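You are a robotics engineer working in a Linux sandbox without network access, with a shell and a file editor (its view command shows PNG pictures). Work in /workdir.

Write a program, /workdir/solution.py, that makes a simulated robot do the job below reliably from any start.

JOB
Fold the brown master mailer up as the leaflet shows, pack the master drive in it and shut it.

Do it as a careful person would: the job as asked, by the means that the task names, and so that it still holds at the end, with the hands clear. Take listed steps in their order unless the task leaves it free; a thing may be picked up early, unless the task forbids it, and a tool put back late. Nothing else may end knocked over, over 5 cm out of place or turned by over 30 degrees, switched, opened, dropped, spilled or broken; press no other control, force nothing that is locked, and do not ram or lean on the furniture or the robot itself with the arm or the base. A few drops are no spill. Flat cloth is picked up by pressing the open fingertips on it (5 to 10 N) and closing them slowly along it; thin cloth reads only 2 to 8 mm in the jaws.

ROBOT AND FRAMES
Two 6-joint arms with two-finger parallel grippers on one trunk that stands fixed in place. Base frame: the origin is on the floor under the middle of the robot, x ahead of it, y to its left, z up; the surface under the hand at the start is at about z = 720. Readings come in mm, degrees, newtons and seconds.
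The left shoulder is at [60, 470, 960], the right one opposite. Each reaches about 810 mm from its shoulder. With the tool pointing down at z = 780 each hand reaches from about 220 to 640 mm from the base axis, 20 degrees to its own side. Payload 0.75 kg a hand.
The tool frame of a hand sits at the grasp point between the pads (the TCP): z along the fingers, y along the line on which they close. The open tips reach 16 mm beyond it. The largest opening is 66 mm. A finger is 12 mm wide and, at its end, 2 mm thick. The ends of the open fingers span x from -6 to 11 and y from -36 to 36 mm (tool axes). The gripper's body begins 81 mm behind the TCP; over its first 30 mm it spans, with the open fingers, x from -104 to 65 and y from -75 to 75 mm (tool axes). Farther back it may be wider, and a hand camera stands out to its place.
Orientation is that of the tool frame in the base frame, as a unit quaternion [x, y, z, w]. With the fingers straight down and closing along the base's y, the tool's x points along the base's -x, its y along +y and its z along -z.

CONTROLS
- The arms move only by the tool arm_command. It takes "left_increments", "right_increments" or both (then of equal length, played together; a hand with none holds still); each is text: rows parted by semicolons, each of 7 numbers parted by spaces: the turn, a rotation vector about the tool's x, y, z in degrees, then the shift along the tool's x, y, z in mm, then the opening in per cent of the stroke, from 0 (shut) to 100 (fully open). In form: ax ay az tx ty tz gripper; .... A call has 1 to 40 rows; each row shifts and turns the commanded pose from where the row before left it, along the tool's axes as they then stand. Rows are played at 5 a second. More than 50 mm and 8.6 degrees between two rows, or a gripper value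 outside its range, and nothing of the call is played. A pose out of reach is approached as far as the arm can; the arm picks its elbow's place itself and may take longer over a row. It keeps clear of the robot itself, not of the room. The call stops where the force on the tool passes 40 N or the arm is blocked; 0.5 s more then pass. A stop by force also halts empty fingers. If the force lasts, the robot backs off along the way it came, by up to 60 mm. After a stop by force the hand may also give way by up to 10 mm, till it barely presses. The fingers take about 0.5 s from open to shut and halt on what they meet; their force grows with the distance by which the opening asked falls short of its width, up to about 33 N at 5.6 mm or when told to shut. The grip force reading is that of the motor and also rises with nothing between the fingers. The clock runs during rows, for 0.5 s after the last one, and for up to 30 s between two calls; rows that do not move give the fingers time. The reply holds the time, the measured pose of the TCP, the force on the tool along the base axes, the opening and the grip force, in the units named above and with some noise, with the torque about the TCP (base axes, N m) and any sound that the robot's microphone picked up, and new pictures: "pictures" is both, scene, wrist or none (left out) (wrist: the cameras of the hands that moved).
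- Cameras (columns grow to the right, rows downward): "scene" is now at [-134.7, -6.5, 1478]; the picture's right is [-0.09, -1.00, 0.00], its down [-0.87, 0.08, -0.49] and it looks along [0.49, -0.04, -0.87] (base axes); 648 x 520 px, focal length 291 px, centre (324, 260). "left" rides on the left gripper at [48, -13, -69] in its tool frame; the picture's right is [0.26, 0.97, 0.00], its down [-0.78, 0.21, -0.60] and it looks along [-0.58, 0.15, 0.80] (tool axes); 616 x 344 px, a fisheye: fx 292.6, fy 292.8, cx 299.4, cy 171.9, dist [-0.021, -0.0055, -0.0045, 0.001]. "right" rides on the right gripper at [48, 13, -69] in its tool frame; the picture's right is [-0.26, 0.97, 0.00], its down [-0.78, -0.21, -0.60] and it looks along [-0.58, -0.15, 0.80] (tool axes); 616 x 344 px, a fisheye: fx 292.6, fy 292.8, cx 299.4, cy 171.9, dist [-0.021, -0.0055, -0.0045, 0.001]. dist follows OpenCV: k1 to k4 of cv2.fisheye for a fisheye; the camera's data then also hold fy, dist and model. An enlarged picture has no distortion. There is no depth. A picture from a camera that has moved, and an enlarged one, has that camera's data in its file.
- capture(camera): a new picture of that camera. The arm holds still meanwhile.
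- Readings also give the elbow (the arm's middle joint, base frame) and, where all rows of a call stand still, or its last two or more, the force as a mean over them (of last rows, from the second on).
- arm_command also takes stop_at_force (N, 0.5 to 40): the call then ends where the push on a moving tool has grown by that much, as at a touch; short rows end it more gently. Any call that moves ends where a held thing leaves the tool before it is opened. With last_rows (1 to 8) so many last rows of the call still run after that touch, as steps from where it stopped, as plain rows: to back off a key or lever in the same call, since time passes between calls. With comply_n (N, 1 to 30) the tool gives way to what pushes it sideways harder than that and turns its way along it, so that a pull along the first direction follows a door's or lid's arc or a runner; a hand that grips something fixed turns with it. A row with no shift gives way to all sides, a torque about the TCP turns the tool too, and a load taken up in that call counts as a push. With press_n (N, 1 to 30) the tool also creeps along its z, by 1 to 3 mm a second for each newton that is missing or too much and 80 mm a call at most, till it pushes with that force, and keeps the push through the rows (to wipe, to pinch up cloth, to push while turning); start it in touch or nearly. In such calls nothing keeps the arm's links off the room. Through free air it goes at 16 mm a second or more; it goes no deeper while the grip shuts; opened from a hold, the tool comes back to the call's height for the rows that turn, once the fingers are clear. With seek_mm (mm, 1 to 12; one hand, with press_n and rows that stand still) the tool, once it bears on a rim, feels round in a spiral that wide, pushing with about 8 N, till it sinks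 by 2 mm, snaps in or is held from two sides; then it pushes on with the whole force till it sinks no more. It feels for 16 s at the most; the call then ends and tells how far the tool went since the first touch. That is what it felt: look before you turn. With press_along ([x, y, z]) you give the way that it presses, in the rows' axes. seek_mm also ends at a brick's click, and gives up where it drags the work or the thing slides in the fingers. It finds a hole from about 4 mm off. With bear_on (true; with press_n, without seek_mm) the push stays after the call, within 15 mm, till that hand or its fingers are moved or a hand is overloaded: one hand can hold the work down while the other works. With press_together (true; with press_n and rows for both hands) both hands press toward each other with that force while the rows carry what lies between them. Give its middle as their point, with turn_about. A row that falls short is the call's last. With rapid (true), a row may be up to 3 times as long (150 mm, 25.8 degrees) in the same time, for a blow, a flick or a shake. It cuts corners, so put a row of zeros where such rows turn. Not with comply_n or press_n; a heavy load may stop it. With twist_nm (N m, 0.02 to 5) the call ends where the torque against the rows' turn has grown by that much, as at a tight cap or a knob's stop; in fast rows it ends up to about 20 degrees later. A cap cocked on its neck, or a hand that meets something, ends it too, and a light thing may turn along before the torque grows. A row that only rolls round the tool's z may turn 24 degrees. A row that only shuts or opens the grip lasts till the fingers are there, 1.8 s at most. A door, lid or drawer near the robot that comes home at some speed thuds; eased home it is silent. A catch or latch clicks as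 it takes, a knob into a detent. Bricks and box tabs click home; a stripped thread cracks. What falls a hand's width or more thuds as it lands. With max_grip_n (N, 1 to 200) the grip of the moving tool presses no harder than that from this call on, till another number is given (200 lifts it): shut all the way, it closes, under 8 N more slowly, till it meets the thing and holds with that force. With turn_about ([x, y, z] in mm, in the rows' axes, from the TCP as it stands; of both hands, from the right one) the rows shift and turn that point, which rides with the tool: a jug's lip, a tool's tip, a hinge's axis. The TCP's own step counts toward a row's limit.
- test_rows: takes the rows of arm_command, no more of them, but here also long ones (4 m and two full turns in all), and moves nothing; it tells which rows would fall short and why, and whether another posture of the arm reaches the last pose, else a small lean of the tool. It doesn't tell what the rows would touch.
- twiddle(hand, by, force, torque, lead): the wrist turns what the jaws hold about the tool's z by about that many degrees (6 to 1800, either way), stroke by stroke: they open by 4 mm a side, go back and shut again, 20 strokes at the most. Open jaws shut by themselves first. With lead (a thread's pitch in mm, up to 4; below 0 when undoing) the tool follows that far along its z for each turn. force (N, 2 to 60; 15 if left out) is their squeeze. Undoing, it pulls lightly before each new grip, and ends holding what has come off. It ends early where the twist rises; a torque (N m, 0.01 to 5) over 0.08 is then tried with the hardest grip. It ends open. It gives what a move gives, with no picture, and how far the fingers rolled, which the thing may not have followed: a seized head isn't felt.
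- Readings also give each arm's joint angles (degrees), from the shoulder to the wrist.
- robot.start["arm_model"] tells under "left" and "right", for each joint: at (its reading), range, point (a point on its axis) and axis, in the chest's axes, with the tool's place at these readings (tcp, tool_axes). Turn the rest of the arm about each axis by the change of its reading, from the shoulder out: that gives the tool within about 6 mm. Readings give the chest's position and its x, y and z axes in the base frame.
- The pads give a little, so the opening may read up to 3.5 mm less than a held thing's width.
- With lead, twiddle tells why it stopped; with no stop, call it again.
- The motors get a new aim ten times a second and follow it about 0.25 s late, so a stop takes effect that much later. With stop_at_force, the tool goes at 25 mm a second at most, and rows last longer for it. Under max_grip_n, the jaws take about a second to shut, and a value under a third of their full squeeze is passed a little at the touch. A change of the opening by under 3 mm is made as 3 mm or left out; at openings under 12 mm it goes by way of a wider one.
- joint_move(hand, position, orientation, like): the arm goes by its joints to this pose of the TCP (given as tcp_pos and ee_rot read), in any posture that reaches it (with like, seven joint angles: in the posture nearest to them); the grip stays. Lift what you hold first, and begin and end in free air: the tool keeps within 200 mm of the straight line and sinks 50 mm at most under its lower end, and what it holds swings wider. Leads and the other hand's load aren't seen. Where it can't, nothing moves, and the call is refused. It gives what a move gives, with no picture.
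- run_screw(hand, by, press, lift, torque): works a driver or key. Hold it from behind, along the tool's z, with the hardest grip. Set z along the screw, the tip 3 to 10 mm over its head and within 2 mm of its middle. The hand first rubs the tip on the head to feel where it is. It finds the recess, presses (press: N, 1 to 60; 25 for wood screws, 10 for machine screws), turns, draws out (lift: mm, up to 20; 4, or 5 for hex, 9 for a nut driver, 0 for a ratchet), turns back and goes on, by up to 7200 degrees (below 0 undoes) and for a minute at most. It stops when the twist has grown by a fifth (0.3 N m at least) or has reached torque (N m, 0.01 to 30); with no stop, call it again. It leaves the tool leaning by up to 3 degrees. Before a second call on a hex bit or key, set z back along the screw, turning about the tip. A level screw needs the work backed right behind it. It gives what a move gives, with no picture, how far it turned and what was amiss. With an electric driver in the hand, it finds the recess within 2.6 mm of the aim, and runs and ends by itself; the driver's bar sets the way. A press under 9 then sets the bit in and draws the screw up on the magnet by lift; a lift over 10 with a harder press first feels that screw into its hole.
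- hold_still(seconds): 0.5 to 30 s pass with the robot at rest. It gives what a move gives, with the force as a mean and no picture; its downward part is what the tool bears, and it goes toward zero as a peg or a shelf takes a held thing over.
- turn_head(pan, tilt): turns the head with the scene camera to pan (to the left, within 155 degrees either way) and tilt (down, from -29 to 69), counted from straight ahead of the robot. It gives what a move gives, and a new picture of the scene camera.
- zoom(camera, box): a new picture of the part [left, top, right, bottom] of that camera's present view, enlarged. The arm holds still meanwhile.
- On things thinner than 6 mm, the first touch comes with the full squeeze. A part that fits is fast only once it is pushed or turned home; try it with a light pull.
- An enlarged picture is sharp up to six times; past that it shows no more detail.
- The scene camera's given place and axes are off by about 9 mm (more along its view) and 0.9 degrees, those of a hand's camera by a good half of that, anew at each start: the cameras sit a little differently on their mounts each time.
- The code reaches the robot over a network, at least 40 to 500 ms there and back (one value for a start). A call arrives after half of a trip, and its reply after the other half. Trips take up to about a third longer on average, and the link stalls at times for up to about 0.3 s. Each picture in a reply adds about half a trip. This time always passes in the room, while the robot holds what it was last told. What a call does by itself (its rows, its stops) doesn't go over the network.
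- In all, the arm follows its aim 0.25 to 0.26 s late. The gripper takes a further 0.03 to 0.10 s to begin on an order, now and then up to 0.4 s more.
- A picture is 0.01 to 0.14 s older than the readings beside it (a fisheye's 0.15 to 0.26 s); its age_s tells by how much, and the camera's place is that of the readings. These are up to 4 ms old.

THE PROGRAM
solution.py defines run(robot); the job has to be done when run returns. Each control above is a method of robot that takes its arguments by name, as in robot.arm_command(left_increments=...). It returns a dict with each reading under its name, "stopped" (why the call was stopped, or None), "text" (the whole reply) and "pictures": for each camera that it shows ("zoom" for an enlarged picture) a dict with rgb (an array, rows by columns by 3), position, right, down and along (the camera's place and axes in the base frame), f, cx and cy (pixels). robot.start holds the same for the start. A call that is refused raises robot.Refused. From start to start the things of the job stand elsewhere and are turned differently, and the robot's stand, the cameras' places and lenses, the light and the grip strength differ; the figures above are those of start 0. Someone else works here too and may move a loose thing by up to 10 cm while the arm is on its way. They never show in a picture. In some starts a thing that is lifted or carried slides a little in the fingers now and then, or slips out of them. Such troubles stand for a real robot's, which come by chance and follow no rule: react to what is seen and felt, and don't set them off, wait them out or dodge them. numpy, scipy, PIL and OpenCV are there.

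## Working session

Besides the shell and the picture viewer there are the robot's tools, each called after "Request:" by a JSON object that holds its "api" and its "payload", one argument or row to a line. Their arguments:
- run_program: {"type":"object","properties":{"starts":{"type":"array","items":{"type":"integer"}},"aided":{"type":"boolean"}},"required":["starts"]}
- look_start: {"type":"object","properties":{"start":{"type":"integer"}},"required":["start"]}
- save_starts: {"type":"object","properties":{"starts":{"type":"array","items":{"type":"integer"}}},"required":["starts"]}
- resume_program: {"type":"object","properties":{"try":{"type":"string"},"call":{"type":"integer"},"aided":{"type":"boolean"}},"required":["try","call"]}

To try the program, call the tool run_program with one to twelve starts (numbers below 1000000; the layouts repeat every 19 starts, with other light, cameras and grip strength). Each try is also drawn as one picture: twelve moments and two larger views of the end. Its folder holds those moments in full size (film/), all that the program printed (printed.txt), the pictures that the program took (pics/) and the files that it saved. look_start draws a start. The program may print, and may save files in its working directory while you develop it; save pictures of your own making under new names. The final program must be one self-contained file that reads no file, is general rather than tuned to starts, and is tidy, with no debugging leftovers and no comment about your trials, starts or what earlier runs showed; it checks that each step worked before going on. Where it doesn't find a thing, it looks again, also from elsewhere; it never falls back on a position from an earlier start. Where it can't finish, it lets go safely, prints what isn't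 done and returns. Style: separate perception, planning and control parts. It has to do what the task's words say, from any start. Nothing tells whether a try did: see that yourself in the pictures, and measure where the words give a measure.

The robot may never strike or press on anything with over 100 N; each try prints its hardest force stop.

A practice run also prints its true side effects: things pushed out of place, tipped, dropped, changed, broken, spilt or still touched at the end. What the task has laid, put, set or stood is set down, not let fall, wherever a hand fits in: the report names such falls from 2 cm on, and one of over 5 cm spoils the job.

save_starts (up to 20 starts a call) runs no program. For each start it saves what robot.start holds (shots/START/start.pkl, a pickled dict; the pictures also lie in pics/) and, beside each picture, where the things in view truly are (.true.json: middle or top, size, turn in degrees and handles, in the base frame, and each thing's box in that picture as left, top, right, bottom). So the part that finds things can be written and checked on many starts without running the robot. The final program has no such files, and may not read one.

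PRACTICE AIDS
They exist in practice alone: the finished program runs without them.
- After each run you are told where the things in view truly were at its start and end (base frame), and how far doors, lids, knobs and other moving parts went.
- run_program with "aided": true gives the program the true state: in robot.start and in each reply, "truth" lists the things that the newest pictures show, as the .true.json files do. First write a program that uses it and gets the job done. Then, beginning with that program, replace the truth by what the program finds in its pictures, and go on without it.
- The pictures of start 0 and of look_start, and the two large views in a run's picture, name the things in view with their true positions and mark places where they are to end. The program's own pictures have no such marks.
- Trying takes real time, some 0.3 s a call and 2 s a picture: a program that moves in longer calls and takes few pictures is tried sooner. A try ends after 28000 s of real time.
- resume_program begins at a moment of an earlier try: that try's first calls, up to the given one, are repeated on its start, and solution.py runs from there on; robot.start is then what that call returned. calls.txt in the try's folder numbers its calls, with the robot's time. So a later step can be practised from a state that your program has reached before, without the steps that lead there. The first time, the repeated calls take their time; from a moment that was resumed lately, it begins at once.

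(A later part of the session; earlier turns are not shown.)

```bash
cd /workdir; ls; wc -l src/*.py; cat src/e_plan.py
```

```text
__pycache__
dev
old
pics
runs
shots
solution.py
src
start0
  128 src/a_math.py
   81 src/b_model.py
   93 src/c_arm.py
  449 src/d_see.py
  413 src/e_plan.py
  164 src/f_rig.py
  592 src/g_job.py
 1920 total

# ======================================================================
# Planning: fingertip paths in the mailer's frame
# ======================================================================


class Way:
    """A waypoint: a frame at the fingertip, the opening, which finger is meant and the force it is to exert."""

    def __init__(self, pose, gap=0.0, offset=0.0, force=(0, 0, 0)):
        self.pose, self.gap, self.offset, self.force = pose, gap, offset, np.asarray(force, float)

    @property
    def tip(self):
        return self.pose[:3, 3]

    @property
    def contact(self):
        return TIP + (0, self.offset, 0)

    @property
    def tcp(self):
        return self.pose @ shift(*-self.contact)

    def seen_from(self, pose):
        return Way(pose @ self.pose, self.gap, self.offset, pose[:3, :3] @ self.force)

    def but(self, by=(0, 0, 0), back=0.0, gap=None, force=(0, 0, 0)):
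        """The same waypoint, shifted, drawn back along the fingers or with another opening or force."""
        pose = shift(*by) @ self.pose @ shift(0, 0, -back)
        return Way(pose, self.gap if gap is None else gap, self.offset, force)

    def pressing(self, force):
        return self.but(force=-force * UP)

    def towards(self, other, part):
        rot = self.pose[:3, :3] @ spin(part * rotvec(self.pose[:3, :3].T @ other.pose[:3, :3]))
        mix = [a + (b - a) * part for a, b in ((self.tip, other.tip), (self.gap, other.gap),
                                               (self.offset, other.offset), (self.force, other.force))]
        return Way(frame(rot, mix[0]), *mix[1:])


def way(side, tip, out=0.0, back=0.0, roll=0.0, gap=0.0, finger=(0, 0), force=(0, 0, 0)):
    """A waypoint for the hand of one side.

    The hand leans `out` to its own side and `back` towards the lid. At roll 0 the fingers close along u; roll 90
    turns the bulky side of the hand towards the other hand. `finger`, a direction, puts the fingertip
    on that side at `tip`, not the middle between the two.
    """
    along = -unit((side * np.tan(np.radians(out)), np.tan(np.radians(back)), 1))
    x = np.array([side * sind(roll), -cosd(roll), 0])
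    x = unit(x - along * (x @ along))
    pose = frame(np.column_stack([x, cross(along, x), along]), tip)
    return Way(pose, gap, np.sign(pose[:2, 1] @ finger) * (gap / 2 + 1), force)


def blend(keys, at):
    """The row of a table at a value of its first column."""
    keys = np.array(keys, float)
    return [np.interp(at, keys[:, 0], column) for column in keys.T[1:]]


def on_card(side, u, v, out, back=0.0, roll=0.0):
    """A fingertip on flat card. It has to keep well off the creases, in which it would lodge."""
    return way(side, (u, v, CARD + 0.5), out, back, roll)


def out_of_sight(side):
    return way(side, (side * 290, -70, 240), 15, 0, 0, STROKE).seen_from(BENCH)


def parked(side):
    return way(side, (side * 190, -30, 130), 30)


def showing_fingers(side):
    """Postures that show the camera the fingertips, with each joint at a range of angles."""
    postures = [(130, -60, 100, 30, 10, -90), (110, 60, 55, 10, 10, -90), (130, -30, 100, 10, -20, -45),
                (130, -60, 90, 30, 10, 0), (130, -60, 100, 40, -10, 0), (110, 60, 100, 50, -10, 90),
                (110, 90, 80, 40, -10, 90), (120, 90, 70, 30, -10, 90)]
    return [way(side, (side * u, v, z), *lean, STROKE).seen_from(BENCH) for u, v, z, *lean in postures]


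def is_free(model, spot):
    """Whether an arm reaches a waypoint of the base frame, clear of the platform and of what stands far back."""
    x, _, z = apply(spot.tcp, np.vstack(hand_solids(spot.gap))).T
    q, fits = model.posture(spot.tcp)
    easy = q[1] < model.limits[1, 1] - 4 and q[2] > 45
    return fits and easy and x.max() < 610 and not ((x < 184) & (z < 845)).any()


def risk(spots, obstacles):
    """A cost for the parts of a hand that may touch something at these waypoints."""
    return 10 * np.sqrt(sum(obstacles(apply(spot.tcp, OPEN_HAND)) for spot in spots))


def cheapest(options, problem):
    require(options, problem)
    return min(options, key=lambda option: option[0])[1]


# ---- Laying the things out


TRAY_PLACE, LID_PLACE = on_table(376, 48, -90), on_table(360, 44, -90)
LOW = 17  # the height at which the drive is carried
DRIVE_ROOM = block(steps(-48, 48, 12), steps(-36, 36, 12), [0])
OVER_THE_WALL = [(158, -6, LOW - CARD), (158, -6, WALL + 32), (0, -6, WALL + 32), (0, 0, WALL)]


def flat_place(pose):
    """Where the flat blank is worked on."""
    return on_table(310, np.clip(pose[1, 3], 40, 108), -90)


def folding_place(pose, crowding):
    """Farther from the robot, where there is room to work on the front wall, and on the right side flap."""
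    hand = at_flap(RIGHT, SIDE_EDGE + 16, 9).tcp
    return min((on_table(384, y, -90) for y in steps(pose[1, 3], 138, 6)),
               key=lambda place: crowding(apply(place @ hand, OPEN_HAND)))


def way_to_go(drive):
    """The shift along x that brings the drive to where it can be gripped; 0 if it lies there already."""
    by = np.clip(drive[0, 3], 280, 505) - drive[0, 3]
    return by if abs(by) > 30 else 0.0


def packing_place(drive):
    """Where the box leaves room to get at the drive. A drive that is not seen may lie behind the lid."""
    lacking = 90 if drive is None else (200 if way_to_go(drive) else 150) - (LID_PLACE[1, 3] - drive[1, 3])
    return shift(0, min(lacking + 40, 90), 0) @ LID_PLACE if lacking > 0 else LID_PLACE


def plan_drag(models, start, goal, flat):
    """For each hand, the path of a fingertip that presses on the blank and slides it to its goal.

    Where they cannot both reach it, one hand alone takes it nearer by its middle.
    """
    poses = [part_way(start, goal, part) for part in steps(0, 1, 0.1)]
    spots = [(120, 0), (172, 0), (184, 0)] + ([(110, 80), (97, 172), (55, 0)] if flat else [])

    def options(side, spots):
        paths = ([on_card(side, 0, 0, out).seen_from(on_table(*apply(pose, (side * u, v, 0))[:2], -90))
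                  for pose in poses] for u, v in spots for out in (22, 36))
        return [path for path in paths if all(is_free(models[side], spot) for spot in path[::5])]

    def room(pair):
        return min(min(left.tip[1] - right.tip[1] for left, right in zip(*pair)), 200)

    pair = max(itertools.product(options(LEFT, spots), options(RIGHT, spots)), key=room, default=None)
    if pair is not None and room(pair) > 130:
        return dict(zip((LEFT, RIGHT), pair))
    alone = [{side: path} for side in HAND for path in options(side, [(0, 82 if flat else 0)])]
    require(alone, "the mailer is out of reach")
    return alone[0]


def dragging(path, force):
    """A fingertip's path, pressing down and pushing against the table's friction."""
    ahead = at_most((path[-1].tip - path[0].tip) / 20, 1)
    return [spot.but(force=force * (0.45 * ahead - UP)) for spot in path[1:]]


def is_aside(drive, start, goal, margin=0):
    """Whether the drive is clear of the blank, going from start to goal, of the folding hands and of the lid."""
    corners = apply(drive, block((-48, 0, 48), (-27, 27), [0]))
    u, v, _ = apply(inverse(goal), corners).T
    if not ((u > 156 + margin) & (v > 138 + margin)).all() or LID_PLACE[1, 3] - drive[1, 3] < 152 + margin:
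        return False
    for part in steps(0, 1, 0.2):
        spots = apply(inverse(part_way(start, goal, part)), corners)[:, :2]
        if any(cv2.pointPolygonTest(np.float32(panel[3]), tuple(spot), True) > -9 - margin
               for panel in PANELS.values() for spot in spots):
            return False
    return True


def place_aside(start, goal, crowding):
    def crowded(pose):
        return crowding(apply(pose, DRIVE_ROOM))

    places = [goal @ shift(u, 182, 0) for u in range(220, 330, 5)]
    places = [pose for pose in places if is_aside(pose, start, goal, 12) and crowded(pose) < 8]
    require(places, "there is no free place for the drive")
    return min(places, key=crowded)


def plan_nudge(model, drive, obstacles):
    """The path of a fingertip on the drive's top, which slides it to where there is room to grip it."""
    nearer = way_to_go(drive)
    goal = min((shift(nearer, aside, 0) @ drive for aside in (0, -25, 25, -50, 50)),
               key=lambda pose: obstacles(apply(pose, DRIVE_ROOM)))
    spots = [part_way(drive, goal, part)[:2, 3] + (np.clip(nearer / 6, -12, 12), 0) for part in steps(0, 1, 0.1)]
    options = []
    for back, out, roll in itertools.product((0, -20, 20, -35, 35, -45), (0, 22, 36), (0, 90)):
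        path = [way(RIGHT, (0, 0, 21), out, back, roll).seen_from(on_table(*spot, -90)) for spot in spots]
        if all(is_free(model, spot) for spot in path[::5]):
            passed = [path[0].but(by=45 * UP), *path[::2], path[-1].but(by=45 * UP)]
            options.append((risk(passed, obstacles) + out / 2 + abs(back), path))
    return cheapest(options, "the drive is out of reach")


def plan_carry(model, drive, goal, route, obstacles):
    """The grip on the drive, the waypoints of its route and the grip at its goal (either way round).

    An upright hand is best, but it leans to keep within reach, and clear of the mailer and of other things.
    """
    options = []
    for out, back in itertools.product((0, 12, 24, 34), (0, 10, -10)):
        grip = way(RIGHT, (0, 0, 6 + 21 * abs(sind(back))), out, back, 90, STROKE)
        ends = [[spot for spot in (grip.seen_from(pose), grip.seen_from(pose @ turn(UP, 180)))
                 if is_free(model, spot) and is_free(model, spot.but(by=80 * UP))] for pose in (drive, goal)]
        for pick, place in itertools.product(*ends):
            first, last = (model.posture(spot.tcp)[0][5] for spot in (pick, place))
            if abs(last - first) > 150 or max(abs(first), abs(last)) > 160:
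                continue
            path = [pick.but(by=LOW * UP), *[place.but(by=goal[:3, :3] @ by) for by in route], place.but(by=LOW * UP)]
            passed = [pick.but(by=45 * UP), pick] + [path[0].towards(path[1], part) for part in steps(0.2, 1, 0.2)]
            cost = risk(passed, obstacles) + out + 1.5 * abs(back) + abs(last - first) / 20
            options.append((cost, (pick, path, place)))
    return cheapest(options, "the drive is out of reach")


# ---- The back wall, raised by the left wing of the lid

WING = ("wing", LEFT)


def beside_wing(away, z, force=(0, 0, 0)):
    return way(LEFT, (-WING_EDGE - away, 176, z), 20, gap=STROKE, finger=(-1, 0), force=force)


def prying(floor, top, inset):
    """A fingertip on the table presses against the flat wing's edge and takes it up by friction."""
    span = WING_EDGE - WING_HINGE
    path = [beside_wing(-inset, floor, force) for force in ((2, 0, -4), (8.4, 0, -3), (14, 0, -1))]
    for angle in steps(2, top, 4):
        radius = span - inset - np.interp(angle, (28, 60), (0, 8))
        inwards, upwards = np.array([cosd(angle), 0, -sind(angle)]), np.array([sind(angle), 0, cosd(angle)])
        force = np.interp(angle, (10, 36, 60), (14, 6, 3)) * inwards + np.interp(angle, (0, 40), (0, 3)) * upwards
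        path.append(beside_wing(radius * cosd(angle) - span, floor + radius * sind(angle), force))
    return path


def under_wing(u, z, out=54):
    return way(LEFT, (u, 142, z), out, 10, 180, STROKE, (-1, 0))


def round_to_wing():
    """The hand turns round, so that its bulky side will stay on top, and comes down beside the wing."""
    return [way(LEFT, (-140, 176, 60), 20, gap=STROKE), way(LEFT, (-150, 170, 60), 25, 0, -90, STROKE),
            under_wing(-140, 40, 40), under_wing(-130, 12)]


def wing_pinch(back, lid=None, bend=None, push=0.0):
    """The hand that pinches the wing, at these angles of the back wall, the lid and the wing."""
    lid = min(10, back / 3) if lid is None else lid
    bend = np.interp(back, (0, 50, 90, 140), (38, 30, 0, -38)) if bend is None else bend
    pose = frame(np.array([[0, 0, 1], [-1, 0, 0], [0, -1, 0]]), (-88, 142, MID)) @ turn((0, 1, 0), 18) @ turn(UP, 180)
    return Way(pose, force=push * UP).seen_from(panel_pose(WING, {"back": back, "lid": lid, WING: bend}))


def tipped_forward(angle, pull=0.0):
    """The pinched blank, tipped over the crease of its front wall."""
    pinch = wing_pinch(86 - angle / 6, -8, 0).but(force=pull * UP)
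    return pinch.seen_from(turn((1, 0, 0), angle, np.array([0, -HALF_WIDTH, MID])))


# ---- The front wall, the ears and the side walls


def before_front(z):
    return way(LEFT, (64, -120, z), 5, -14, -80, STROKE, (0, -1))


def front_push(angle, force=0.0):
    pose = panel_pose("front", {"front": angle})
    radius, out, back, gap = blend([(8, 49, 5, -14, 66), (40, 44, 5, -14, 66), (58, 41, 5, -14, 66),
                                    (85, 38, 8, -17, 66), (110, 38, 10, -20, 59), (150, 38, 10, -22, 46)], angle)
    return way(LEFT, apply(pose, (64, -HALF_WIDTH - radius, -1)), out, back, -80, gap, (0, -1),
               (pose[:3, 2] + (0.4 * pose[1, 2], 0, 0)) * force)


def wall_grip(side, wall):
    """The way in to a grip that steadies the box: on its front wall, or on the side wall next to the hand."""
    if wall == "front":
        grip = way(side, (side * 40, -HALF_WIDTH, 34), 25, 0, -90, 40)
        return [grip.but(by=(side * 50, -10, 78)), grip.but(by=45 * UP), grip]
    grip = way(side, (side * 85, -5, 37), 0, -37, 0, 40)
    return [grip.but(by=(side * 60, 0, 40), back=60), grip.but(back=60), grip]


def plan_slide(models, start, goal, locked):
    """A hand, and a wall that it can hold, to slide the box by."""
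    for side in HAND:
        wall = "side" if side in locked else "front"
        if all(is_free(models[side], wall_grip(side, wall)[-1].seen_from(pose)) for pose in (start, goal)):
            return side, wall
    raise Trouble("the box is out of reach")


def ear_push(side, end, angle, z=30, radius=37):
    """The shut fingers behind an ear that is folded in by an angle."""
    radial = np.array([side * cosd(angle), -end * sind(angle)])
    normal = np.array([-side * sind(angle), -end * cosd(angle)])
    clearance = MID + np.hypot(2 * sind(angle), 6 * cosd(angle))
    u, v = (side * EAR_HINGE, end * HALF_WIDTH) + radius * radial - clearance * normal
    back = np.interp(angle, (90, 165), (0, 16)) if end == FRONT else -np.interp(angle, (0, 55, 165), (0, 14, 16))
    return way(side, (u, v, z), 50, back)


def before_ear(side, end, z):
    """Outside an open ear. The back wall may lean outward, and its ear with it."""
    return ear_push(side, end, -42, z, 40 + z / 15).but(by=(0, 10 if end == BACK else 0, 0))


def behind_lid(side, back, lid, u=96):
    return way(side, panel_point("lid", {"back": back, "lid": lid}, side * u, 165, -14), 55)


def tilted(grip, side, angle):
    """A grip on the box, after the box has been tilted to lift the flap of one side."""
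    return grip.but(by=angle / 3 * UP).seen_from(turn((0, -side, 0), angle, np.array([-side * HALF_LENGTH, 0, 0])))


def at_flap(side, u, z):
    return way(side, (side * u, -8, z), 40)


def round_crease(side, keys, finger):
    """A fingertip's path round the foot of a side wall, from rows of angle, radius, out, back, gap and force."""
    return [way(side, (side * (HALF_LENGTH + radius * cosd(angle)), -8, MID + radius * sind(angle)), out, back, 0, gap,
                (side * finger, 0), force * np.array([-side * sind(angle), 0, cosd(angle)]))
            for angle in steps(keys[0][0], keys[-1][0], 6) for radius, out, back, gap, force in [blend(keys, angle)]]


def side_sweep(side):
    """One finger takes the flat flap up and over the ears, and the other comes to stand outside it.

    The card sticks to the finger, so the flap would buckle if the finger came nearer before the wall is upright.
    """
    return round_crease(side, [(10, 90, 40, 0, 0, 1), (62, 88, 40, 0, 0, 1.5), (88, 88, 24, -4, 0, 2),
                               (102, 87, 8, -18, 0, 3), (112, 83, 6, -26, 50, 3), (124, 73, 15, -26, 64, 2)], -1)


def side_lift(side):
    """For a flap that is curled or up: the fingers push its wall upright, then one of them opens over the top."""
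    rise = round_crease(side, [(8, 68, 40, 0, 0, 0), (14, 42, 40, 0, 0, 0), (65, 42, 48, 0, 0, 1),
                               (82, 42, 52, 0, 0, 2)], 1)
    return rise + [way(side, (side * (HALF_LENGTH + u), -8, z), out, back, 0, gap, (side, 0))
                   for u, z, out, back, gap in ((20, 46, 52, 0, 22), (3, 47, 52, 0, 28), (2, 46, 48, 0, 50),
                                                (2, 45, 26, -4, 54), (2, 46, 12, -20, 50))]


def side_roll(side):
    """The outer finger pushes the wall upright before the inner one presses the flap in; else it jams on the ears."""
    return [side_pinch(side, gap, z, out).but(force=(-side * push, 0, -press))
            for gap, z, out, push, press in ((44, 46, 15, 4, 1), (44, 41, 10, 1, 3), (42, 35, 6, 0, 3))]


def side_pinch(side, gap, z, out):
    return way(side, (side * (HALF_LENGTH + MID + 1), -8, z), out, -26, 0, gap, (side, 0))


# ---- The lid


def at_wing(side, angles, u, gap, fold=0.0):
    """Fingers astride the upright lid, at u beyond the crease of a wing, turned about that crease by `fold`."""
    upright = panel_pose("lid", angles) @ inverse(panel_pose("lid", {"back": 90}))
    spot = way(side, (side * (WING_HINGE + u), HALF_WIDTH, 123), 28, 0, 90, gap)
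    return spot.seen_from(upright @ turn((0, 0, -side), fold, np.array([side * WING_HINGE, HALF_WIDTH, 0])))


def tuck_pinch(lid, tuck, out, gap=0.0):
    pose = panel_pose("tuck", {"back": 90, "lid": lid, "tuck": tuck}) @ inverse(panel_pose("tuck", {"back": 90}))
    return way(RIGHT, (12, HALF_WIDTH, WALL + MID + TUCK_HINGE - LID_HINGE + 20), out, 0, 90, gap).seen_from(pose)


def tuck_lean(model, pose, lid, tuck):
    """The least lean of the hand at which the arm gets to the tuck flap with its elbow still bent."""
    for out in steps(24, 42, 2):
        q, fits = model.posture(tuck_pinch(lid, tuck, out).but(back=40).seen_from(pose).tcp)
        if fits and q[2] > 30:
            return out
    raise Trouble("the tuck flap is out of reach")


def lid_span(lid, tuck, on_tuck=33, on_lid=45, out=22, most_back=90, force=(0, 0, 0)):
    """The front finger on the tuck flap, the rear one on the lid, at these distances from their crease."""
    angles = {"back": 90, "lid": lid, "tuck": tuck}
    front = panel_point("tuck", angles, 0, TUCK_HINGE + on_tuck)
    span = panel_point("lid", angles, 0, TUCK_HINGE - on_lid) - front
    back = min(most_back, -np.degrees(np.arctan2(span[2], span[1])))
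    gap = min(np.interp(lid, (-35, 0, 20), (0, 30, STROKE)), np.linalg.norm(span) - 1)
    return way(RIGHT, front, out, back, 90, gap, (0, -1)).but(back=6 * sind(out), force=force)


def lowering_lid(lid, tuck):
    """The lid is brought forward by its tuck flap, which folds further on the way."""
    keys = [(-43, tuck, 22, 0, 47, -2), (-15, max(76, tuck), 24, 5, 44, 8), (10, max(84, tuck), 30, 22, 38, 24),
            (30, 88, 34, 35, 32, 24), (50, 90, 34, 45, 24, 24)]
    return [lid_span(angle, *blend(keys, angle), force=-UP) for angle in steps(lid, 50, 6)]


def behind_box(v, z, u=0.0):
    return way(LEFT, (u, HALF_WIDTH + v, z), 43, 24, 90)


def on_lid(lid, back, press=0.0):
    tip = panel_point("lid", {"back": 90, "lid": lid}, 0, TUCK_HINGE - 45, -2)
    return way(RIGHT, tip, 22, back, 90, STROKE, (0, 1)).pressing(press)
```

```bash
cd /workdir; cat src/g_job.py
```

```text
# ======================================================================
# Control: the job
# ======================================================================


class Job:
    """Each step starts from what the camera shows and ends with a check, so that it can be tried again."""

    TRIES = 4

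    def __init__(self, robot):
        self.rig = Rig(robot)
        self.eyes = Eyes(robot, self.rig.solids)
        self.mishaps = Trouble, robot.Refused
        self.calibration = None
        self.place = None  # where the mailer is being worked on
        self.grip = None  # the hand that steadies the box, and the wall that it holds
        self.locked = set()  # the sides whose tabs have clicked

    def steps(self):
        return [
            ("finding the mailer and the hands", self.get_bearings),
            ("laying the blank out", self.lay_out),
            ("raising the back wall", self.back_wall),
            ("raising the front wall", self.front_wall),
            ("folding the left ears in", lambda: self.ears(LEFT)),
            ("folding the right ears in", lambda: self.ears(RIGHT)),
            ("rolling the right side wall in", lambda: self.side_wall(RIGHT)),
            ("rolling the left side wall in", lambda: self.side_wall(LEFT)),
            ("folding the left wing", lambda: self.wing(LEFT)),
            ("folding the right wing", lambda: self.wing(RIGHT)),
            ("folding the tuck flap", self.tuck),
            ("packing the drive", self.pack),
            ("shutting the lid", self.shut),
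        ]

    def attempt(self, name, step):
        for tried in range(self.TRIES):
            try:
                if tried and self.place is not None:
                    self.look()
                self.bring_to_place()
                step()
                return True
            except self.mishaps as trouble:
                print(f"{name}: {trouble}")
                self.free_hands()
        return False

    # ---- Shared moves

    def look(self):
        self.eyes.look()
        self.rig.work = self.eyes.pose

    def check_mailer(self, within):
        """Just before a touch: the mailer has to be where it was."""
        before = self.eyes.pose
        self.eyes.look()
        require(near(before, self.eyes.pose, within, within / 2), "the mailer has moved")

    def look_again(self):
        self.check_mailer(16)
        self.rig.work = self.eyes.pose

    def angle(self, name):
        return self.eyes.angles[name]

    @property
    def lid(self):
        """The lid's angle from upright."""
        return self.angle("back") + self.angle("lid") - 90

    @property
    def models(self):
        return {side: arm.model for side, arm in self.rig.arms.items()}

    def withdraw(self, *sides):
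        self.rig.swing({side: out_of_sight(side).seen_from(inverse(self.rig.work)) for side in sides or HAND})

    def free_hands(self):
        """From anywhere: stop pressing, let go, draw back along the fingers and move away."""
        rig = self.rig
        self.grip, rig.work = None, BENCH

        def draw_back(side):
            here, opening = rig.way(side).but(), rig.opening(side)
            loose = here.but(gap=min(STROKE, max(here.gap, opening + 24))) if opening > 1 else here
            rig.go(side, here, loose, loose, speed=60)
            rig.go(side, loose.but(back=50), speed=60)

        def rise(side):
            here = rig.way(side)
            rig.go(side, here.but(by=(side * max(0, 150 - side * here.tip[0]), 0, max(0, 150 - here.tip[2]))))

        for side, move in itertools.product(HAND, (draw_back, rise, self.withdraw)):
            try:
                move(side)
            except self.mishaps as trouble:
                print(f"clearing the {HAND[side]} hand: {trouble}")

    def hold(self, spot, side, force):
        self.rig.go(side, spot.but(by=18 * UP))
        self.rig.go(side, spot, spot.pressing(force), speed=30)

    def unhold(self, side):
        here = self.rig.way(side)
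        self.rig.go(side, here.but(), here.but(by=5 * UP), here.but(by=20 * UP))

    def steady(self, side, wall="front"):
        """Have the box held by a wall."""
        rig = self.rig
        if self.grip == (side, wall):
            return
        self.let_go()
        far, close, grip = wall_grip(side, wall)
        rig.swing({side: far, -side: parked(-side)})
        self.look_again()
        rig.go(side, close, grip, grip.but(gap=0), grip.but(gap=0), grip.but(gap=0).pressing(5), speed=80)
        self.grip = side, wall
        require(rig.opening(side) > 1, "the fingers missed the wall")
        self.look()

    def let_go(self):
        if self.grip:
            side = self.grip[0]
            here = self.rig.way(side).but()
            far, close, grip = wall_grip(*self.grip)
            self.grip = None
            self.rig.go(side, here, here.but(gap=36), here.but(gap=36),
                        *[here.but(by=spot.tip - grip.tip, gap=36) for spot in (close, far)])

    def slide(self, goal, *sides):
        """Slide the mailer to another place on the table, with the hands as they are on it."""
        held = {side: [self.rig.way(side).but()] for side in sides}
        self.rig.work = goal
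        self.rig.together(held, speed=45)
        self.eyes.pose = self.place = goal
        if self.grip:
            self.rig.go(self.grip[0], self.rig.way(self.grip[0]).pressing(5))

    def bring_to_place(self):
        """If the mailer is well off its place, slide it there by its flat side flaps or by a wall."""
        if self.place is None or near(self.place, self.eyes.pose, 25, 8):
            return
        self.let_go()
        self.withdraw()
        if self.angle(("outer", RIGHT)) < 20:
            self.drag(self.place)
        else:
            side, wall = plan_slide(self.models, self.eyes.pose, self.place, self.locked)
            self.steady(side, wall)
            self.slide(self.place, side)
            self.let_go()
        self.withdraw()
        self.look()
        require(near(self.place, self.eyes.pose, 25, 8), "the mailer is not in its place")

    # ---- Finding and laying out

    def get_bearings(self):
        rig, eyes = self.rig, self.eyes
        rig.work = np.eye(4)
        self.withdraw()
        eyes.survey()
        self.calibration = Calibration({side: arm.nominal for side, arm in rig.arms.items()}, eyes.camera.pose)
        for spots in zip(*map(showing_fingers, HAND)):
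            rig.swing(dict(zip(HAND, spots)))
            view = eyes.picture((spots[0].tip + spots[1].tip) / 2 + 15 * UP, 175)
            self.calibration.sights += [(side, rig.joints(side), view) for side in HAND]
        self.withdraw()
        self.calibration.fit(26)
        self.calibrate()
        eyes.note_surroundings()

    def calibrate(self):
        fit = self.calibration
        require(fit.fit(7) >= 5, "the fingertips are not clearly seen")
        for side, arm in self.rig.arms.items():
            arm.correct(fit.offsets(fit.x, side))
        self.eyes.move_camera(fit.camera_move(fit.x))
        self.look()

    def lay_out(self):
        """Put the drive aside if it is in the way, and slide the blank to where both hands can fold it."""
        rig, eyes = self.rig, self.eyes
        self.look()
        goal = flat_place(eyes.pose)
        if not is_aside(eyes.find_drive(), eyes.pose, goal):
            drive = self.drive_within_reach()
            self.carry_drive(drive, place_aside(eyes.pose, goal, eyes.crowding))
            require(is_aside(eyes.find_drive(), eyes.pose, goal), "the drive is still in the way")
            self.look()
        self.drag(goal)
        self.feel_card({LEFT: on_card(LEFT, -98, 168, 36), RIGHT: on_card(RIGHT, 60, 150, 38, -10, 90)})
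        rig.together({side: [rig.way(side).but(), rig.way(side).but(by=60 * UP)] for side in HAND})
        self.calibrate()
        self.place = goal

    def feel_card(self, spots):
        """Press on the flat card, which also tells how high the fingertips truly are."""
        rig = self.rig
        rig.swing({side: spot.but(by=70 * UP) for side, spot in spots.items()})
        self.look_again()
        rig.together({side: [spot.but(by=15 * UP)] for side, spot in spots.items()})
        rig.together({side: [spot, spot.pressing(8), spot.pressing(8)] for side, spot in spots.items()}, speed=30)
        self.calibration.touches += [(side, rig.joints(side), TABLE_Z + CARD - 1) for side in spots]

    def drag(self, goal):
        rig, eyes = self.rig, self.eyes
        for _ in range(3):
            paths = plan_drag(self.models, eyes.pose, goal, self.angle("back") < 20)
            self.feel_card({side: path[0].seen_from(inverse(rig.work)) for side, path in paths.items()})
            rig.work = np.eye(4)
            self.drag_along(paths)
            eyes.pose = goal
            self.look()
            if near(goal, eyes.pose, 8, 3):
                break
        require(near(goal, eyes.pose, 16, 6), "the blank does not follow the fingers")

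    def drag_along(self, paths):
        """Fingertips that press on a thing take it along their paths, ease off and rise."""
        rig = self.rig
        paths = {side: [spot.but(by=(rig.tip(side)[2] - spot.tip[2]) * UP) for spot in path]
                 for side, path in paths.items()}
        rig.together({side: dragging(path, 9) for side, path in paths.items()}, speed=60)
        rig.together({side: [path[-1].pressing(force) for force in (6, 4, 2, 1, 0)] + [path[-1].but(by=5 * UP)]
                      for side, path in paths.items()}, speed=20)
        rig.together({side: [path[-1].but(by=70 * UP)] for side, path in paths.items()})

    def drive_within_reach(self):
        """The drive's pose, after a fingertip has slid it if it lay too far off or too near to be gripped."""
        rig, eyes = self.rig, self.eyes
        drive = eyes.find_drive()
        if not way_to_go(drive):
            return drive
        rig.work = np.eye(4)
        path = plan_nudge(self.models[RIGHT], drive, eyes.obstacles())
        rig.swing({RIGHT: path[0].but(by=90 * UP)})
        self.check_drive(drive, 12)
        self.hold(path[0], RIGHT, 8)
        self.drag_along({RIGHT: path})
        self.withdraw(RIGHT)
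        self.look_again()
        return eyes.find_drive()

    def check_drive(self, drive, within):
        """Just before a touch: the drive has to be where it was."""
        seen = self.eyes.drive_near(drive)
        require(seen is not None and near(drive, seen, within, within + 1), "the drive has moved")

    def carry_drive(self, drive, goal, route=()):
        """Carry the drive to a goal, low over the table; `route` holds the shifts from the goal to pass on the way."""
        rig = self.rig
        rig.work = np.eye(4)
        pick, path, place = plan_carry(self.models[RIGHT], drive, goal, route, self.eyes.obstacles())
        rig.swing({RIGHT: pick.but(by=110 * UP)})
        rig.go(RIGHT, pick.but(by=45 * UP))
        self.check_drive(drive, 4)
        self.grip_drive(pick)
        try:
            self.carry(*path[:2])
            if route:
                self.check_mailer(8)
                self.carry(*path[2:])
            self.set_down(place)
        except self.mishaps:
            if self.holds_drive():
                self.carry(rig.way(RIGHT).but(by=20 * UP), pick.but(by=(WALL + 32) * UP), path[0])
                self.set_down(pick)
            raise
        self.withdraw(RIGHT)

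    def grip_drive(self, pick):
        """The jaws are barely wider than the drive: where a finger lands on it, try a little to either side."""
        rig = self.rig
        for aside in (0, 5, -5):
            spot = pick.but(by=aside * pick.pose[:3, 1])
            rig.go(RIGHT, spot.but(by=28 * UP), spot, speed=60)
            if rig.tip(RIGHT)[2] < spot.tip[2] + 4:
                rig.go(RIGHT, spot.but(gap=0), spot.but(gap=0))
                break
        require(self.holds_drive(), "the fingers missed the drive")

    def holds_drive(self):
        return 46 < self.rig.opening(RIGHT) < 57 and self.rig.way(RIGHT).gap == 0

    def carry(self, *path):
        self.rig.go(RIGHT, *[spot.but(gap=0) for spot in path], speed=100)
        require(self.holds_drive(), "the drive has slipped out of the fingers")

    def set_down(self, place):
        rig = self.rig
        rig.go(RIGHT, place.but(gap=0), place.but(gap=0).pressing(4), speed=20)
        rig.go(RIGHT, *[place.but(by=z * UP, gap=gap) for z, gap in ((0, 62), (0, 62), (25, 62), (62, 50), (105, 50))],
               speed=80)

    # ---- Folding the tray

    def back_wall(self):
        rig, eyes = self.rig, self.eyes
        holder = on_card(RIGHT, 62, -23, 41, -8, 87)
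        if self.angle("back") < 20:
            self.pry_wing()
            rig.go(LEFT, beside_wing(10, 25), *round_to_wing())
            self.unhold(RIGHT)
            self.hold(holder, RIGHT, 16)
            self.look()
            rig.go(LEFT, under_wing(-122, 3), under_wing(-96, 3), speed=40)
            pinch = wing_pinch(4, 3)
            rig.go(LEFT, *[rig.way(LEFT).towards(pinch, part) for part in steps(0.125, 1, 0.125)], pinch, pinch)
        else:
            pinch = wing_pinch(self.angle("back"), self.angle("lid"))
            rig.swing({LEFT: pinch.but(back=60, gap=STROKE), RIGHT: holder.but(by=(30, -20, 90))})
            self.look_again()
            self.hold(holder, RIGHT, 16)
            rig.go(LEFT, pinch.but(gap=STROKE), pinch, pinch, speed=60)
        require(rig.opening(LEFT) > 1, "the fingers missed the wing")
        eyes.expect({"back": 47, "lid": 5, WING: 30})
        rig.go(LEFT, *[wing_pinch(angle, push=2) for angle in steps(self.angle("back") + 8, 85, 7)],
               *[wing_pinch(angle, 0) for angle in steps(80, 50, 10)], speed=70)
        self.unhold(RIGHT)
        self.look()
        self.slide(folding_place(self.place, eyes.crowding), LEFT, RIGHT)
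        self.look()
        self.crease_back()
        self.crease_front()

    def pry_wing(self):
        rig = self.rig
        holder = on_card(RIGHT, 58, 170, 42, -15, 90)
        rig.swing({LEFT: beside_wing(8, 100), RIGHT: holder.but(by=100 * UP)})
        self.look_again()
        self.hold(holder, RIGHT, 19)
        self.look()
        holder = rig.way(RIGHT)
        for _ in range(3):
            if self.angle(WING) >= 18:
                break
            rig.go(LEFT, beside_wing(7, 40), beside_wing(7, 15))
            rig.go(LEFT, beside_wing(7, 0), beside_wing(7, -1).pressing(5), speed=25)
            floor = rig.tip(LEFT)[2]
            first = prying(floor, 32, 0.5)
            self.eyes.expect({WING: 32})
            for path in (first + [first[-1].but(), beside_wing(3, 16), beside_wing(5, floor + 2)],
                         prying(floor, 54, 2)):
                path = rig.spread(LEFT, path, 18)
                rig.together({LEFT: path, RIGHT: [holder.but(force=holder.force - spot.force * (0.6, 0.6, 0))
                                                  for spot in path]})
            rig.go(LEFT, rig.way(LEFT).but(), beside_wing(14, 30))
            self.look()
        require(self.angle(WING) >= 18, "the wing does not lift")

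    def crease_back(self):
        """Fold the back wall well past upright, so that it springs back to upright, and straighten the lid on it."""
        rig = self.rig
        self.hold(on_card(RIGHT, 106, -86, 42, -15), RIGHT, 20)
        self.eyes.expect({"back": 82, "lid": -3, WING: 2, (EAR[BACK], LEFT): -12, (EAR[BACK], RIGHT): -12})
        rig.go(LEFT, *[wing_pinch(angle, 8, push=3.5) for angle in steps(60, 155, 7)], speed=70)
        rig.wait(8)
        rig.go(LEFT, *[wing_pinch(angle, 0) for angle in steps(155, 92, 10)],
               *[wing_pinch(92, -angle, 0, angle / 9) for angle in steps(0, 42, 7)], wing_pinch(92, -8, 0), speed=70)
        self.unhold(RIGHT)
        require(rig.opening(LEFT) > 1, "the wing slipped out of the fingers")
        self.look()

    def crease_front(self):
        """Tip the blank over the pinned front wall, which then stands off the table for a finger to get under."""
        rig = self.rig
        self.hold(on_card(RIGHT, 63, -73, 44, -18), RIGHT, 20)
        self.eyes.expect({"front": 20})
        rig.go(LEFT, *[tipped_forward(angle, 3) for angle in steps(0, 60, 6)], speed=60)
        rig.wait(2)
        rig.go(LEFT, *[tipped_forward(angle) for angle in steps(60, 22, 8)], speed=80)
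        rig.go(LEFT, tipped_forward(22).but(gap=40), tipped_forward(22).but(gap=40, back=50))
        here = rig.way(RIGHT)
        rig.go(RIGHT, here.but(), here.but(by=14 * UP), speed=12)
        rig.go(RIGHT, here.but(by=(10, 0, 50)), way(RIGHT, (135, -60, 70), 45, -10))
        self.look()
        require(self.angle("back") > 65, "the back wall does not stay up")
        require(self.angle("front") > 10, "the front wall does not lift")

    def front_wall(self):
        rig = self.rig
        holder = on_card(RIGHT, 110, 9, 40)
        rig.swing({LEFT: way(LEFT, (-100, -50, 130), 10, -10, -80, STROKE), RIGHT: holder.but(by=(25, -30, 66))})
        self.look_again()
        self.hold(holder, RIGHT, 20)
        self.look()
        self.eyes.expect({"front": 87, (EAR[FRONT], LEFT): -9, (EAR[FRONT], RIGHT): -9})
        rig.go(LEFT, before_front(110).but(by=(0, 10, 0)), before_front(75), before_front(5), speed=160)
        rig.go(LEFT, *[front_push(angle, np.interp(angle, (8, 30, 120, 150), (0, 4, 6, 10)))
                       for angle in steps(8, 148, 8)], speed=40)
        rig.wait(8)
        rig.go(LEFT, *[front_push(angle, max(0, (angle - 90) / 9)) for angle in steps(145, 75, 10)],
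               front_push(75).but(by=(0, -5, 60)), speed=60)
        self.unhold(RIGHT)
        rig.go(LEFT, rig.way(LEFT).but(by=(-170, 0, 30)), speed=200)
        self.look()
        self.eyes.measure_by_edge("front")
        require(self.angle("front") > 65, "the front wall does not stay up")

    def ears(self, side):
        rig, eyes = self.rig, self.eyes
        self.steady(-side)
        for end in (FRONT, BACK):
            name = EAR[end], side
            if end == FRONT:
                eyes.measure_by_edge(name)
            if self.angle(name) > 60:
                continue
            eyes.expect({name: 85, "back": min(self.angle("back"), 74 if end == BACK else 90)})
            rig.go(side, before_ear(side, end, 75), before_ear(side, end, 30), speed=150)
            last = ear_push(side, end, 168).but(force=(0, 3 * end, 0))
            rig.go(side, *[ear_push(side, end, angle) for angle in steps(-25, 160, 10)], last, last, last, speed=70)
            rig.go(side, *[ear_push(side, end, angle) for angle in steps(160, 70, 15)],
                   ear_push(side, end, 70, 70, 45), way(side, (side * 160, 0, 85), 50))
            self.look()
            if end == FRONT:
                eyes.measure_by_edge(name)
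            require(self.angle(name) > 60, f"the {EAR[end]} does not stay in")

    def side_wall(self, side):
        if side not in self.locked:
            self.steady(-side)
            if self.angle("back") < 80:
                self.right_back_wall(side)
            self.raise_side(side)
            self.rig.go(side, *side_roll(side), speed=28)
            if side == RIGHT:
                self.slide(TRAY_PLACE, LEFT, RIGHT)
            self.seat_tabs(side)
            self.look()
        require(side in self.locked, "the tabs have not clicked into their slots")
        require(self.angle(("outer", side)) > 70, "the side wall does not stay up")

    def raise_side(self, side):
        rig, creases = self.rig, [(name, side) for name in ("outer", "top", "inner")]
        if side == RIGHT and self.place is TRAY_PLACE:
            self.slide(folding_place(self.place, self.eyes.crowding), LEFT)
            self.look()
        self.eyes.expect(dict.fromkeys(creases, 90))
        rig.go(side, at_flap(side, SIDE_EDGE + 12, 70), at_flap(side, SIDE_EDGE + 12, 9))
        if sum(map(self.angle, creases)) < 55:
            self.get_under_flap(side)
            rig.go(side, *side_sweep(side), speed=28)
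        else:
            rig.go(side, *side_lift(side), speed=28)

    def right_back_wall(self, side):
        """Folding the ears has bent the back wall outward; it has to be upright before they are locked in."""
        rig, lid = self.rig, self.angle("lid")
        self.eyes.expect({"back": 88})
        rig.go(side, behind_lid(side, 85, lid, 160), behind_lid(side, 60, lid, 150), behind_lid(side, 60, lid),
               speed=150)
        rig.go(side, behind_lid(side, 80, lid), behind_lid(side, 95, lid), speed=50)
        rig.go(side, behind_lid(side, 80, lid), behind_lid(side, 80, lid, 170), speed=150)
        self.look()

    def get_under_flap(self, side):
        """The steadying hand tilts the box, so that a finger gets under the side flap."""
        rig = self.rig
        held = rig.way(-side)
        rig.go(-side, tilted(held, side, 0), tilted(held, side, 10), speed=30)
        rig.go(side, at_flap(side, SIDE_EDGE - 18, 9), speed=60)
        rig.together({-side: rig.spread(-side, [tilted(held, side, 0), held], 12),
                      side: rig.spread(side, [at_flap(side, SIDE_EDGE - 20, 16)], 8)})

    def seat_tabs(self, side):
        """Pinch the double wall and rock the hand till the tabs click; if they do not, roll the flap in afresh."""
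        rig = self.rig
        pinch = [side_pinch(side, gap, z, 6) for gap, z in ((40, 30), (28, 31), (16, 32), (0, 32), (0, 32))]
        afresh = [side_pinch(side, 40, 34, 6), side_pinch(side, 44, 47, 12), *side_roll(side), *pinch]
        for before, up, down in ((pinch, 12, -14), ([], 10, -18), (afresh, 12, -14), ([], 10, -18)):
            rig.go(side, *before, *[side_pinch(side, 0, 31, up)] * 2, *[side_pinch(side, 0, 30, down)] * 2, speed=22)
            if rig.heard_click():
                self.locked.add(side)
                break
        loose = rig.way(side).but(gap=30)
        rig.go(side, loose, loose, loose.but(back=60), loose.but(by=(side * 80, 0, 20), back=60), parked(side))

    # ---- The lid and the drive

    def wing(self, side):
        """Fold a wing by hand, then squeeze it flat against the lid so that it stays at a right angle."""
        rig, eyes, name = self.rig, self.eyes, ("wing", side)
        self.steady(-side, "front" if side == LEFT else "side")
        if side == RIGHT:
            self.slide(LID_PLACE, LEFT)
            self.look()

        def at(u, gap, fold=0.0, back=0.0):
            return at_wing(side, eyes.angles, u, gap, fold).but(back=back)

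        rig.swing({side: at(50, STROKE, back=60)})
        start = self.angle(name)
        if start < 46:
            eyes.expect({name: 57})
            rig.go(side, at(22, STROKE, start, 40), at(22, STROKE, start), at(22, 0, start), at(22, 0, start), speed=90)
            require(rig.opening(side) > 1, "the fingers missed the wing")
            rig.go(side, *[at(22, 0, angle) for angle in steps(start, 108, 8)], *[at(22, 0, 108)] * 8, speed=90)
            rig.go(side, *[at(22, 0, angle) for angle in steps(108, 60, 10)], at(22, 30, 60), at(22, 30, 60, 50),
                   at(55, 56, back=60))
            self.look()
        eyes.expect({name: 100})
        rig.go(side, at(45, 56))
        rig.go(side, at(10, 56), at(-14, 56), at(-22, 46), at(-24, 24), speed=40)
        try:
            rig.go(side, at(-24, 0), at(-24, 0))
        except Slip:  # a wing that gives way in the jaws can read as a thing that slips out
            rig.go(side, at(-24, 0), at(-24, 0))
        rig.wait(2)
        rig.go(side, at(-24, 24), at(-20, 40), at(10, 46), at(55, 56, back=30), speed=60)
        self.look()
        require(self.angle(name) > 80, "the wing does not stay folded")

    def tuck(self):
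        rig = self.rig
        self.steady(LEFT, "side")
        lid, tuck = self.lid, self.angle("tuck")
        out = tuck_lean(self.models[RIGHT], self.eyes.pose, lid, tuck)

        def folding(start, end, step):
            return [tuck_pinch(*blend([(0, *start), (1, *end)], part), out) for part in steps(0, 1, step)]

        astride, loose = tuck_pinch(lid, tuck, out, STROKE), tuck_pinch(-45, 68, out, 40)
        rig.swing({RIGHT: astride.but(by=(60, 0, 0), back=50)})
        rig.go(RIGHT, astride.but(back=40), astride, astride.but(gap=0), astride.but(gap=0), speed=80)
        require(rig.opening(RIGHT) > 1, "the fingers missed the tuck flap")
        self.eyes.expect({"lid": -43, "tuck": 67})
        rig.go(RIGHT, *folding((lid, tuck), (-80, 120), 0.08), speed=70)
        rig.wait(4)
        rig.go(RIGHT, *folding((-80, 120), (-45, 68), 0.2), loose, loose.but(back=60), speed=70)
        rig.go(RIGHT, loose.but(by=(110, -30, 20), back=60))
        self.look()
        require(self.angle("tuck") > 48, "the tuck flap does not stay folded")

    def pack(self):
        eyes = self.eyes
        self.let_go()
        self.withdraw()
        self.look()
        if not eyes.drive_is_inside():
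            self.place = packing_place(eyes.spot_drive())
            self.bring_to_place()
            drive = self.drive_within_reach()
            self.carry_drive(drive, eyes.pose @ shift(0, 1, CARD), OVER_THE_WALL)
            self.look()
            require(eyes.drive_is_inside(), "the drive is not in the box")
        self.place = LID_PLACE

    def shut(self):
        """The right hand brings the lid down and tucks its flap in, while the left one backs the box."""
        rig, eyes = self.rig, self.eyes
        lid, tuck = min(self.lid, 25), self.angle("tuck")
        path = lowering_lid(lid, tuck)
        ready = path[0].but(by=18 * np.array([0, cosd(lid + tuck), sind(lid + tuck)]))
        rig.swing({RIGHT: ready.but(by=(130, -40, 10))})
        self.look_again()
        eyes.expect({"lid": 45, "tuck": 93})
        rig.go(RIGHT, ready.but(by=(70, 0, 10)), ready)
        rig.go(RIGHT, *path, speed=50)
        rig.swing({LEFT: behind_box(15, 90, -170)})
        self.look()
        eyes.expect({"lid": 90, "tuck": 90, ("wing", LEFT): 92, ("wing", RIGHT): 92})
        rig.go(LEFT, behind_box(26, 70, -100), behind_box(26, 30), behind_box(24, 10))
        rig.go(LEFT, behind_box(12, 8), behind_box(12, 3), behind_box(12, 3).pressing(14), speed=25)
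        rig.go(RIGHT, *[lid_span(*angles, force=(0, 4, -3)) for angles in [(52, 116)] * 5 + [(62, 116), (71, 114)]],
               speed=20)
        rig.go(RIGHT, on_lid(73, -4, 5), on_lid(80, 8, 7), on_lid(89, 10, 9), speed=20)
        rig.wait(4)
        rig.go(RIGHT, on_lid(90, 10).but(by=5 * UP), speed=20)
        here = rig.way(LEFT)
        rig.together({RIGHT: [on_lid(90, 10).but(by=70 * UP), on_lid(90, 0).but(by=(170, 0, 90))],
                      LEFT: [here.but(by=by) for by in ((0, 0, 0), (0, 15, 10), (0, 20, 80), (-170, 0, 110))]})
        self.withdraw()
        rig.wait(3)
        self.look()
        require(self.lid > 75 and eyes.top_is_even(), "the lid does not stay shut")


def run(robot):
    job = Job(robot)
    todo = job.steps()
    for done, (name, step) in enumerate(todo):
        if not job.attempt(name, step):
            print("Not done: " + ", ".join(name for name, _ in todo[done:]))
            return
    print("The mailer is folded, packed and shut.")
```

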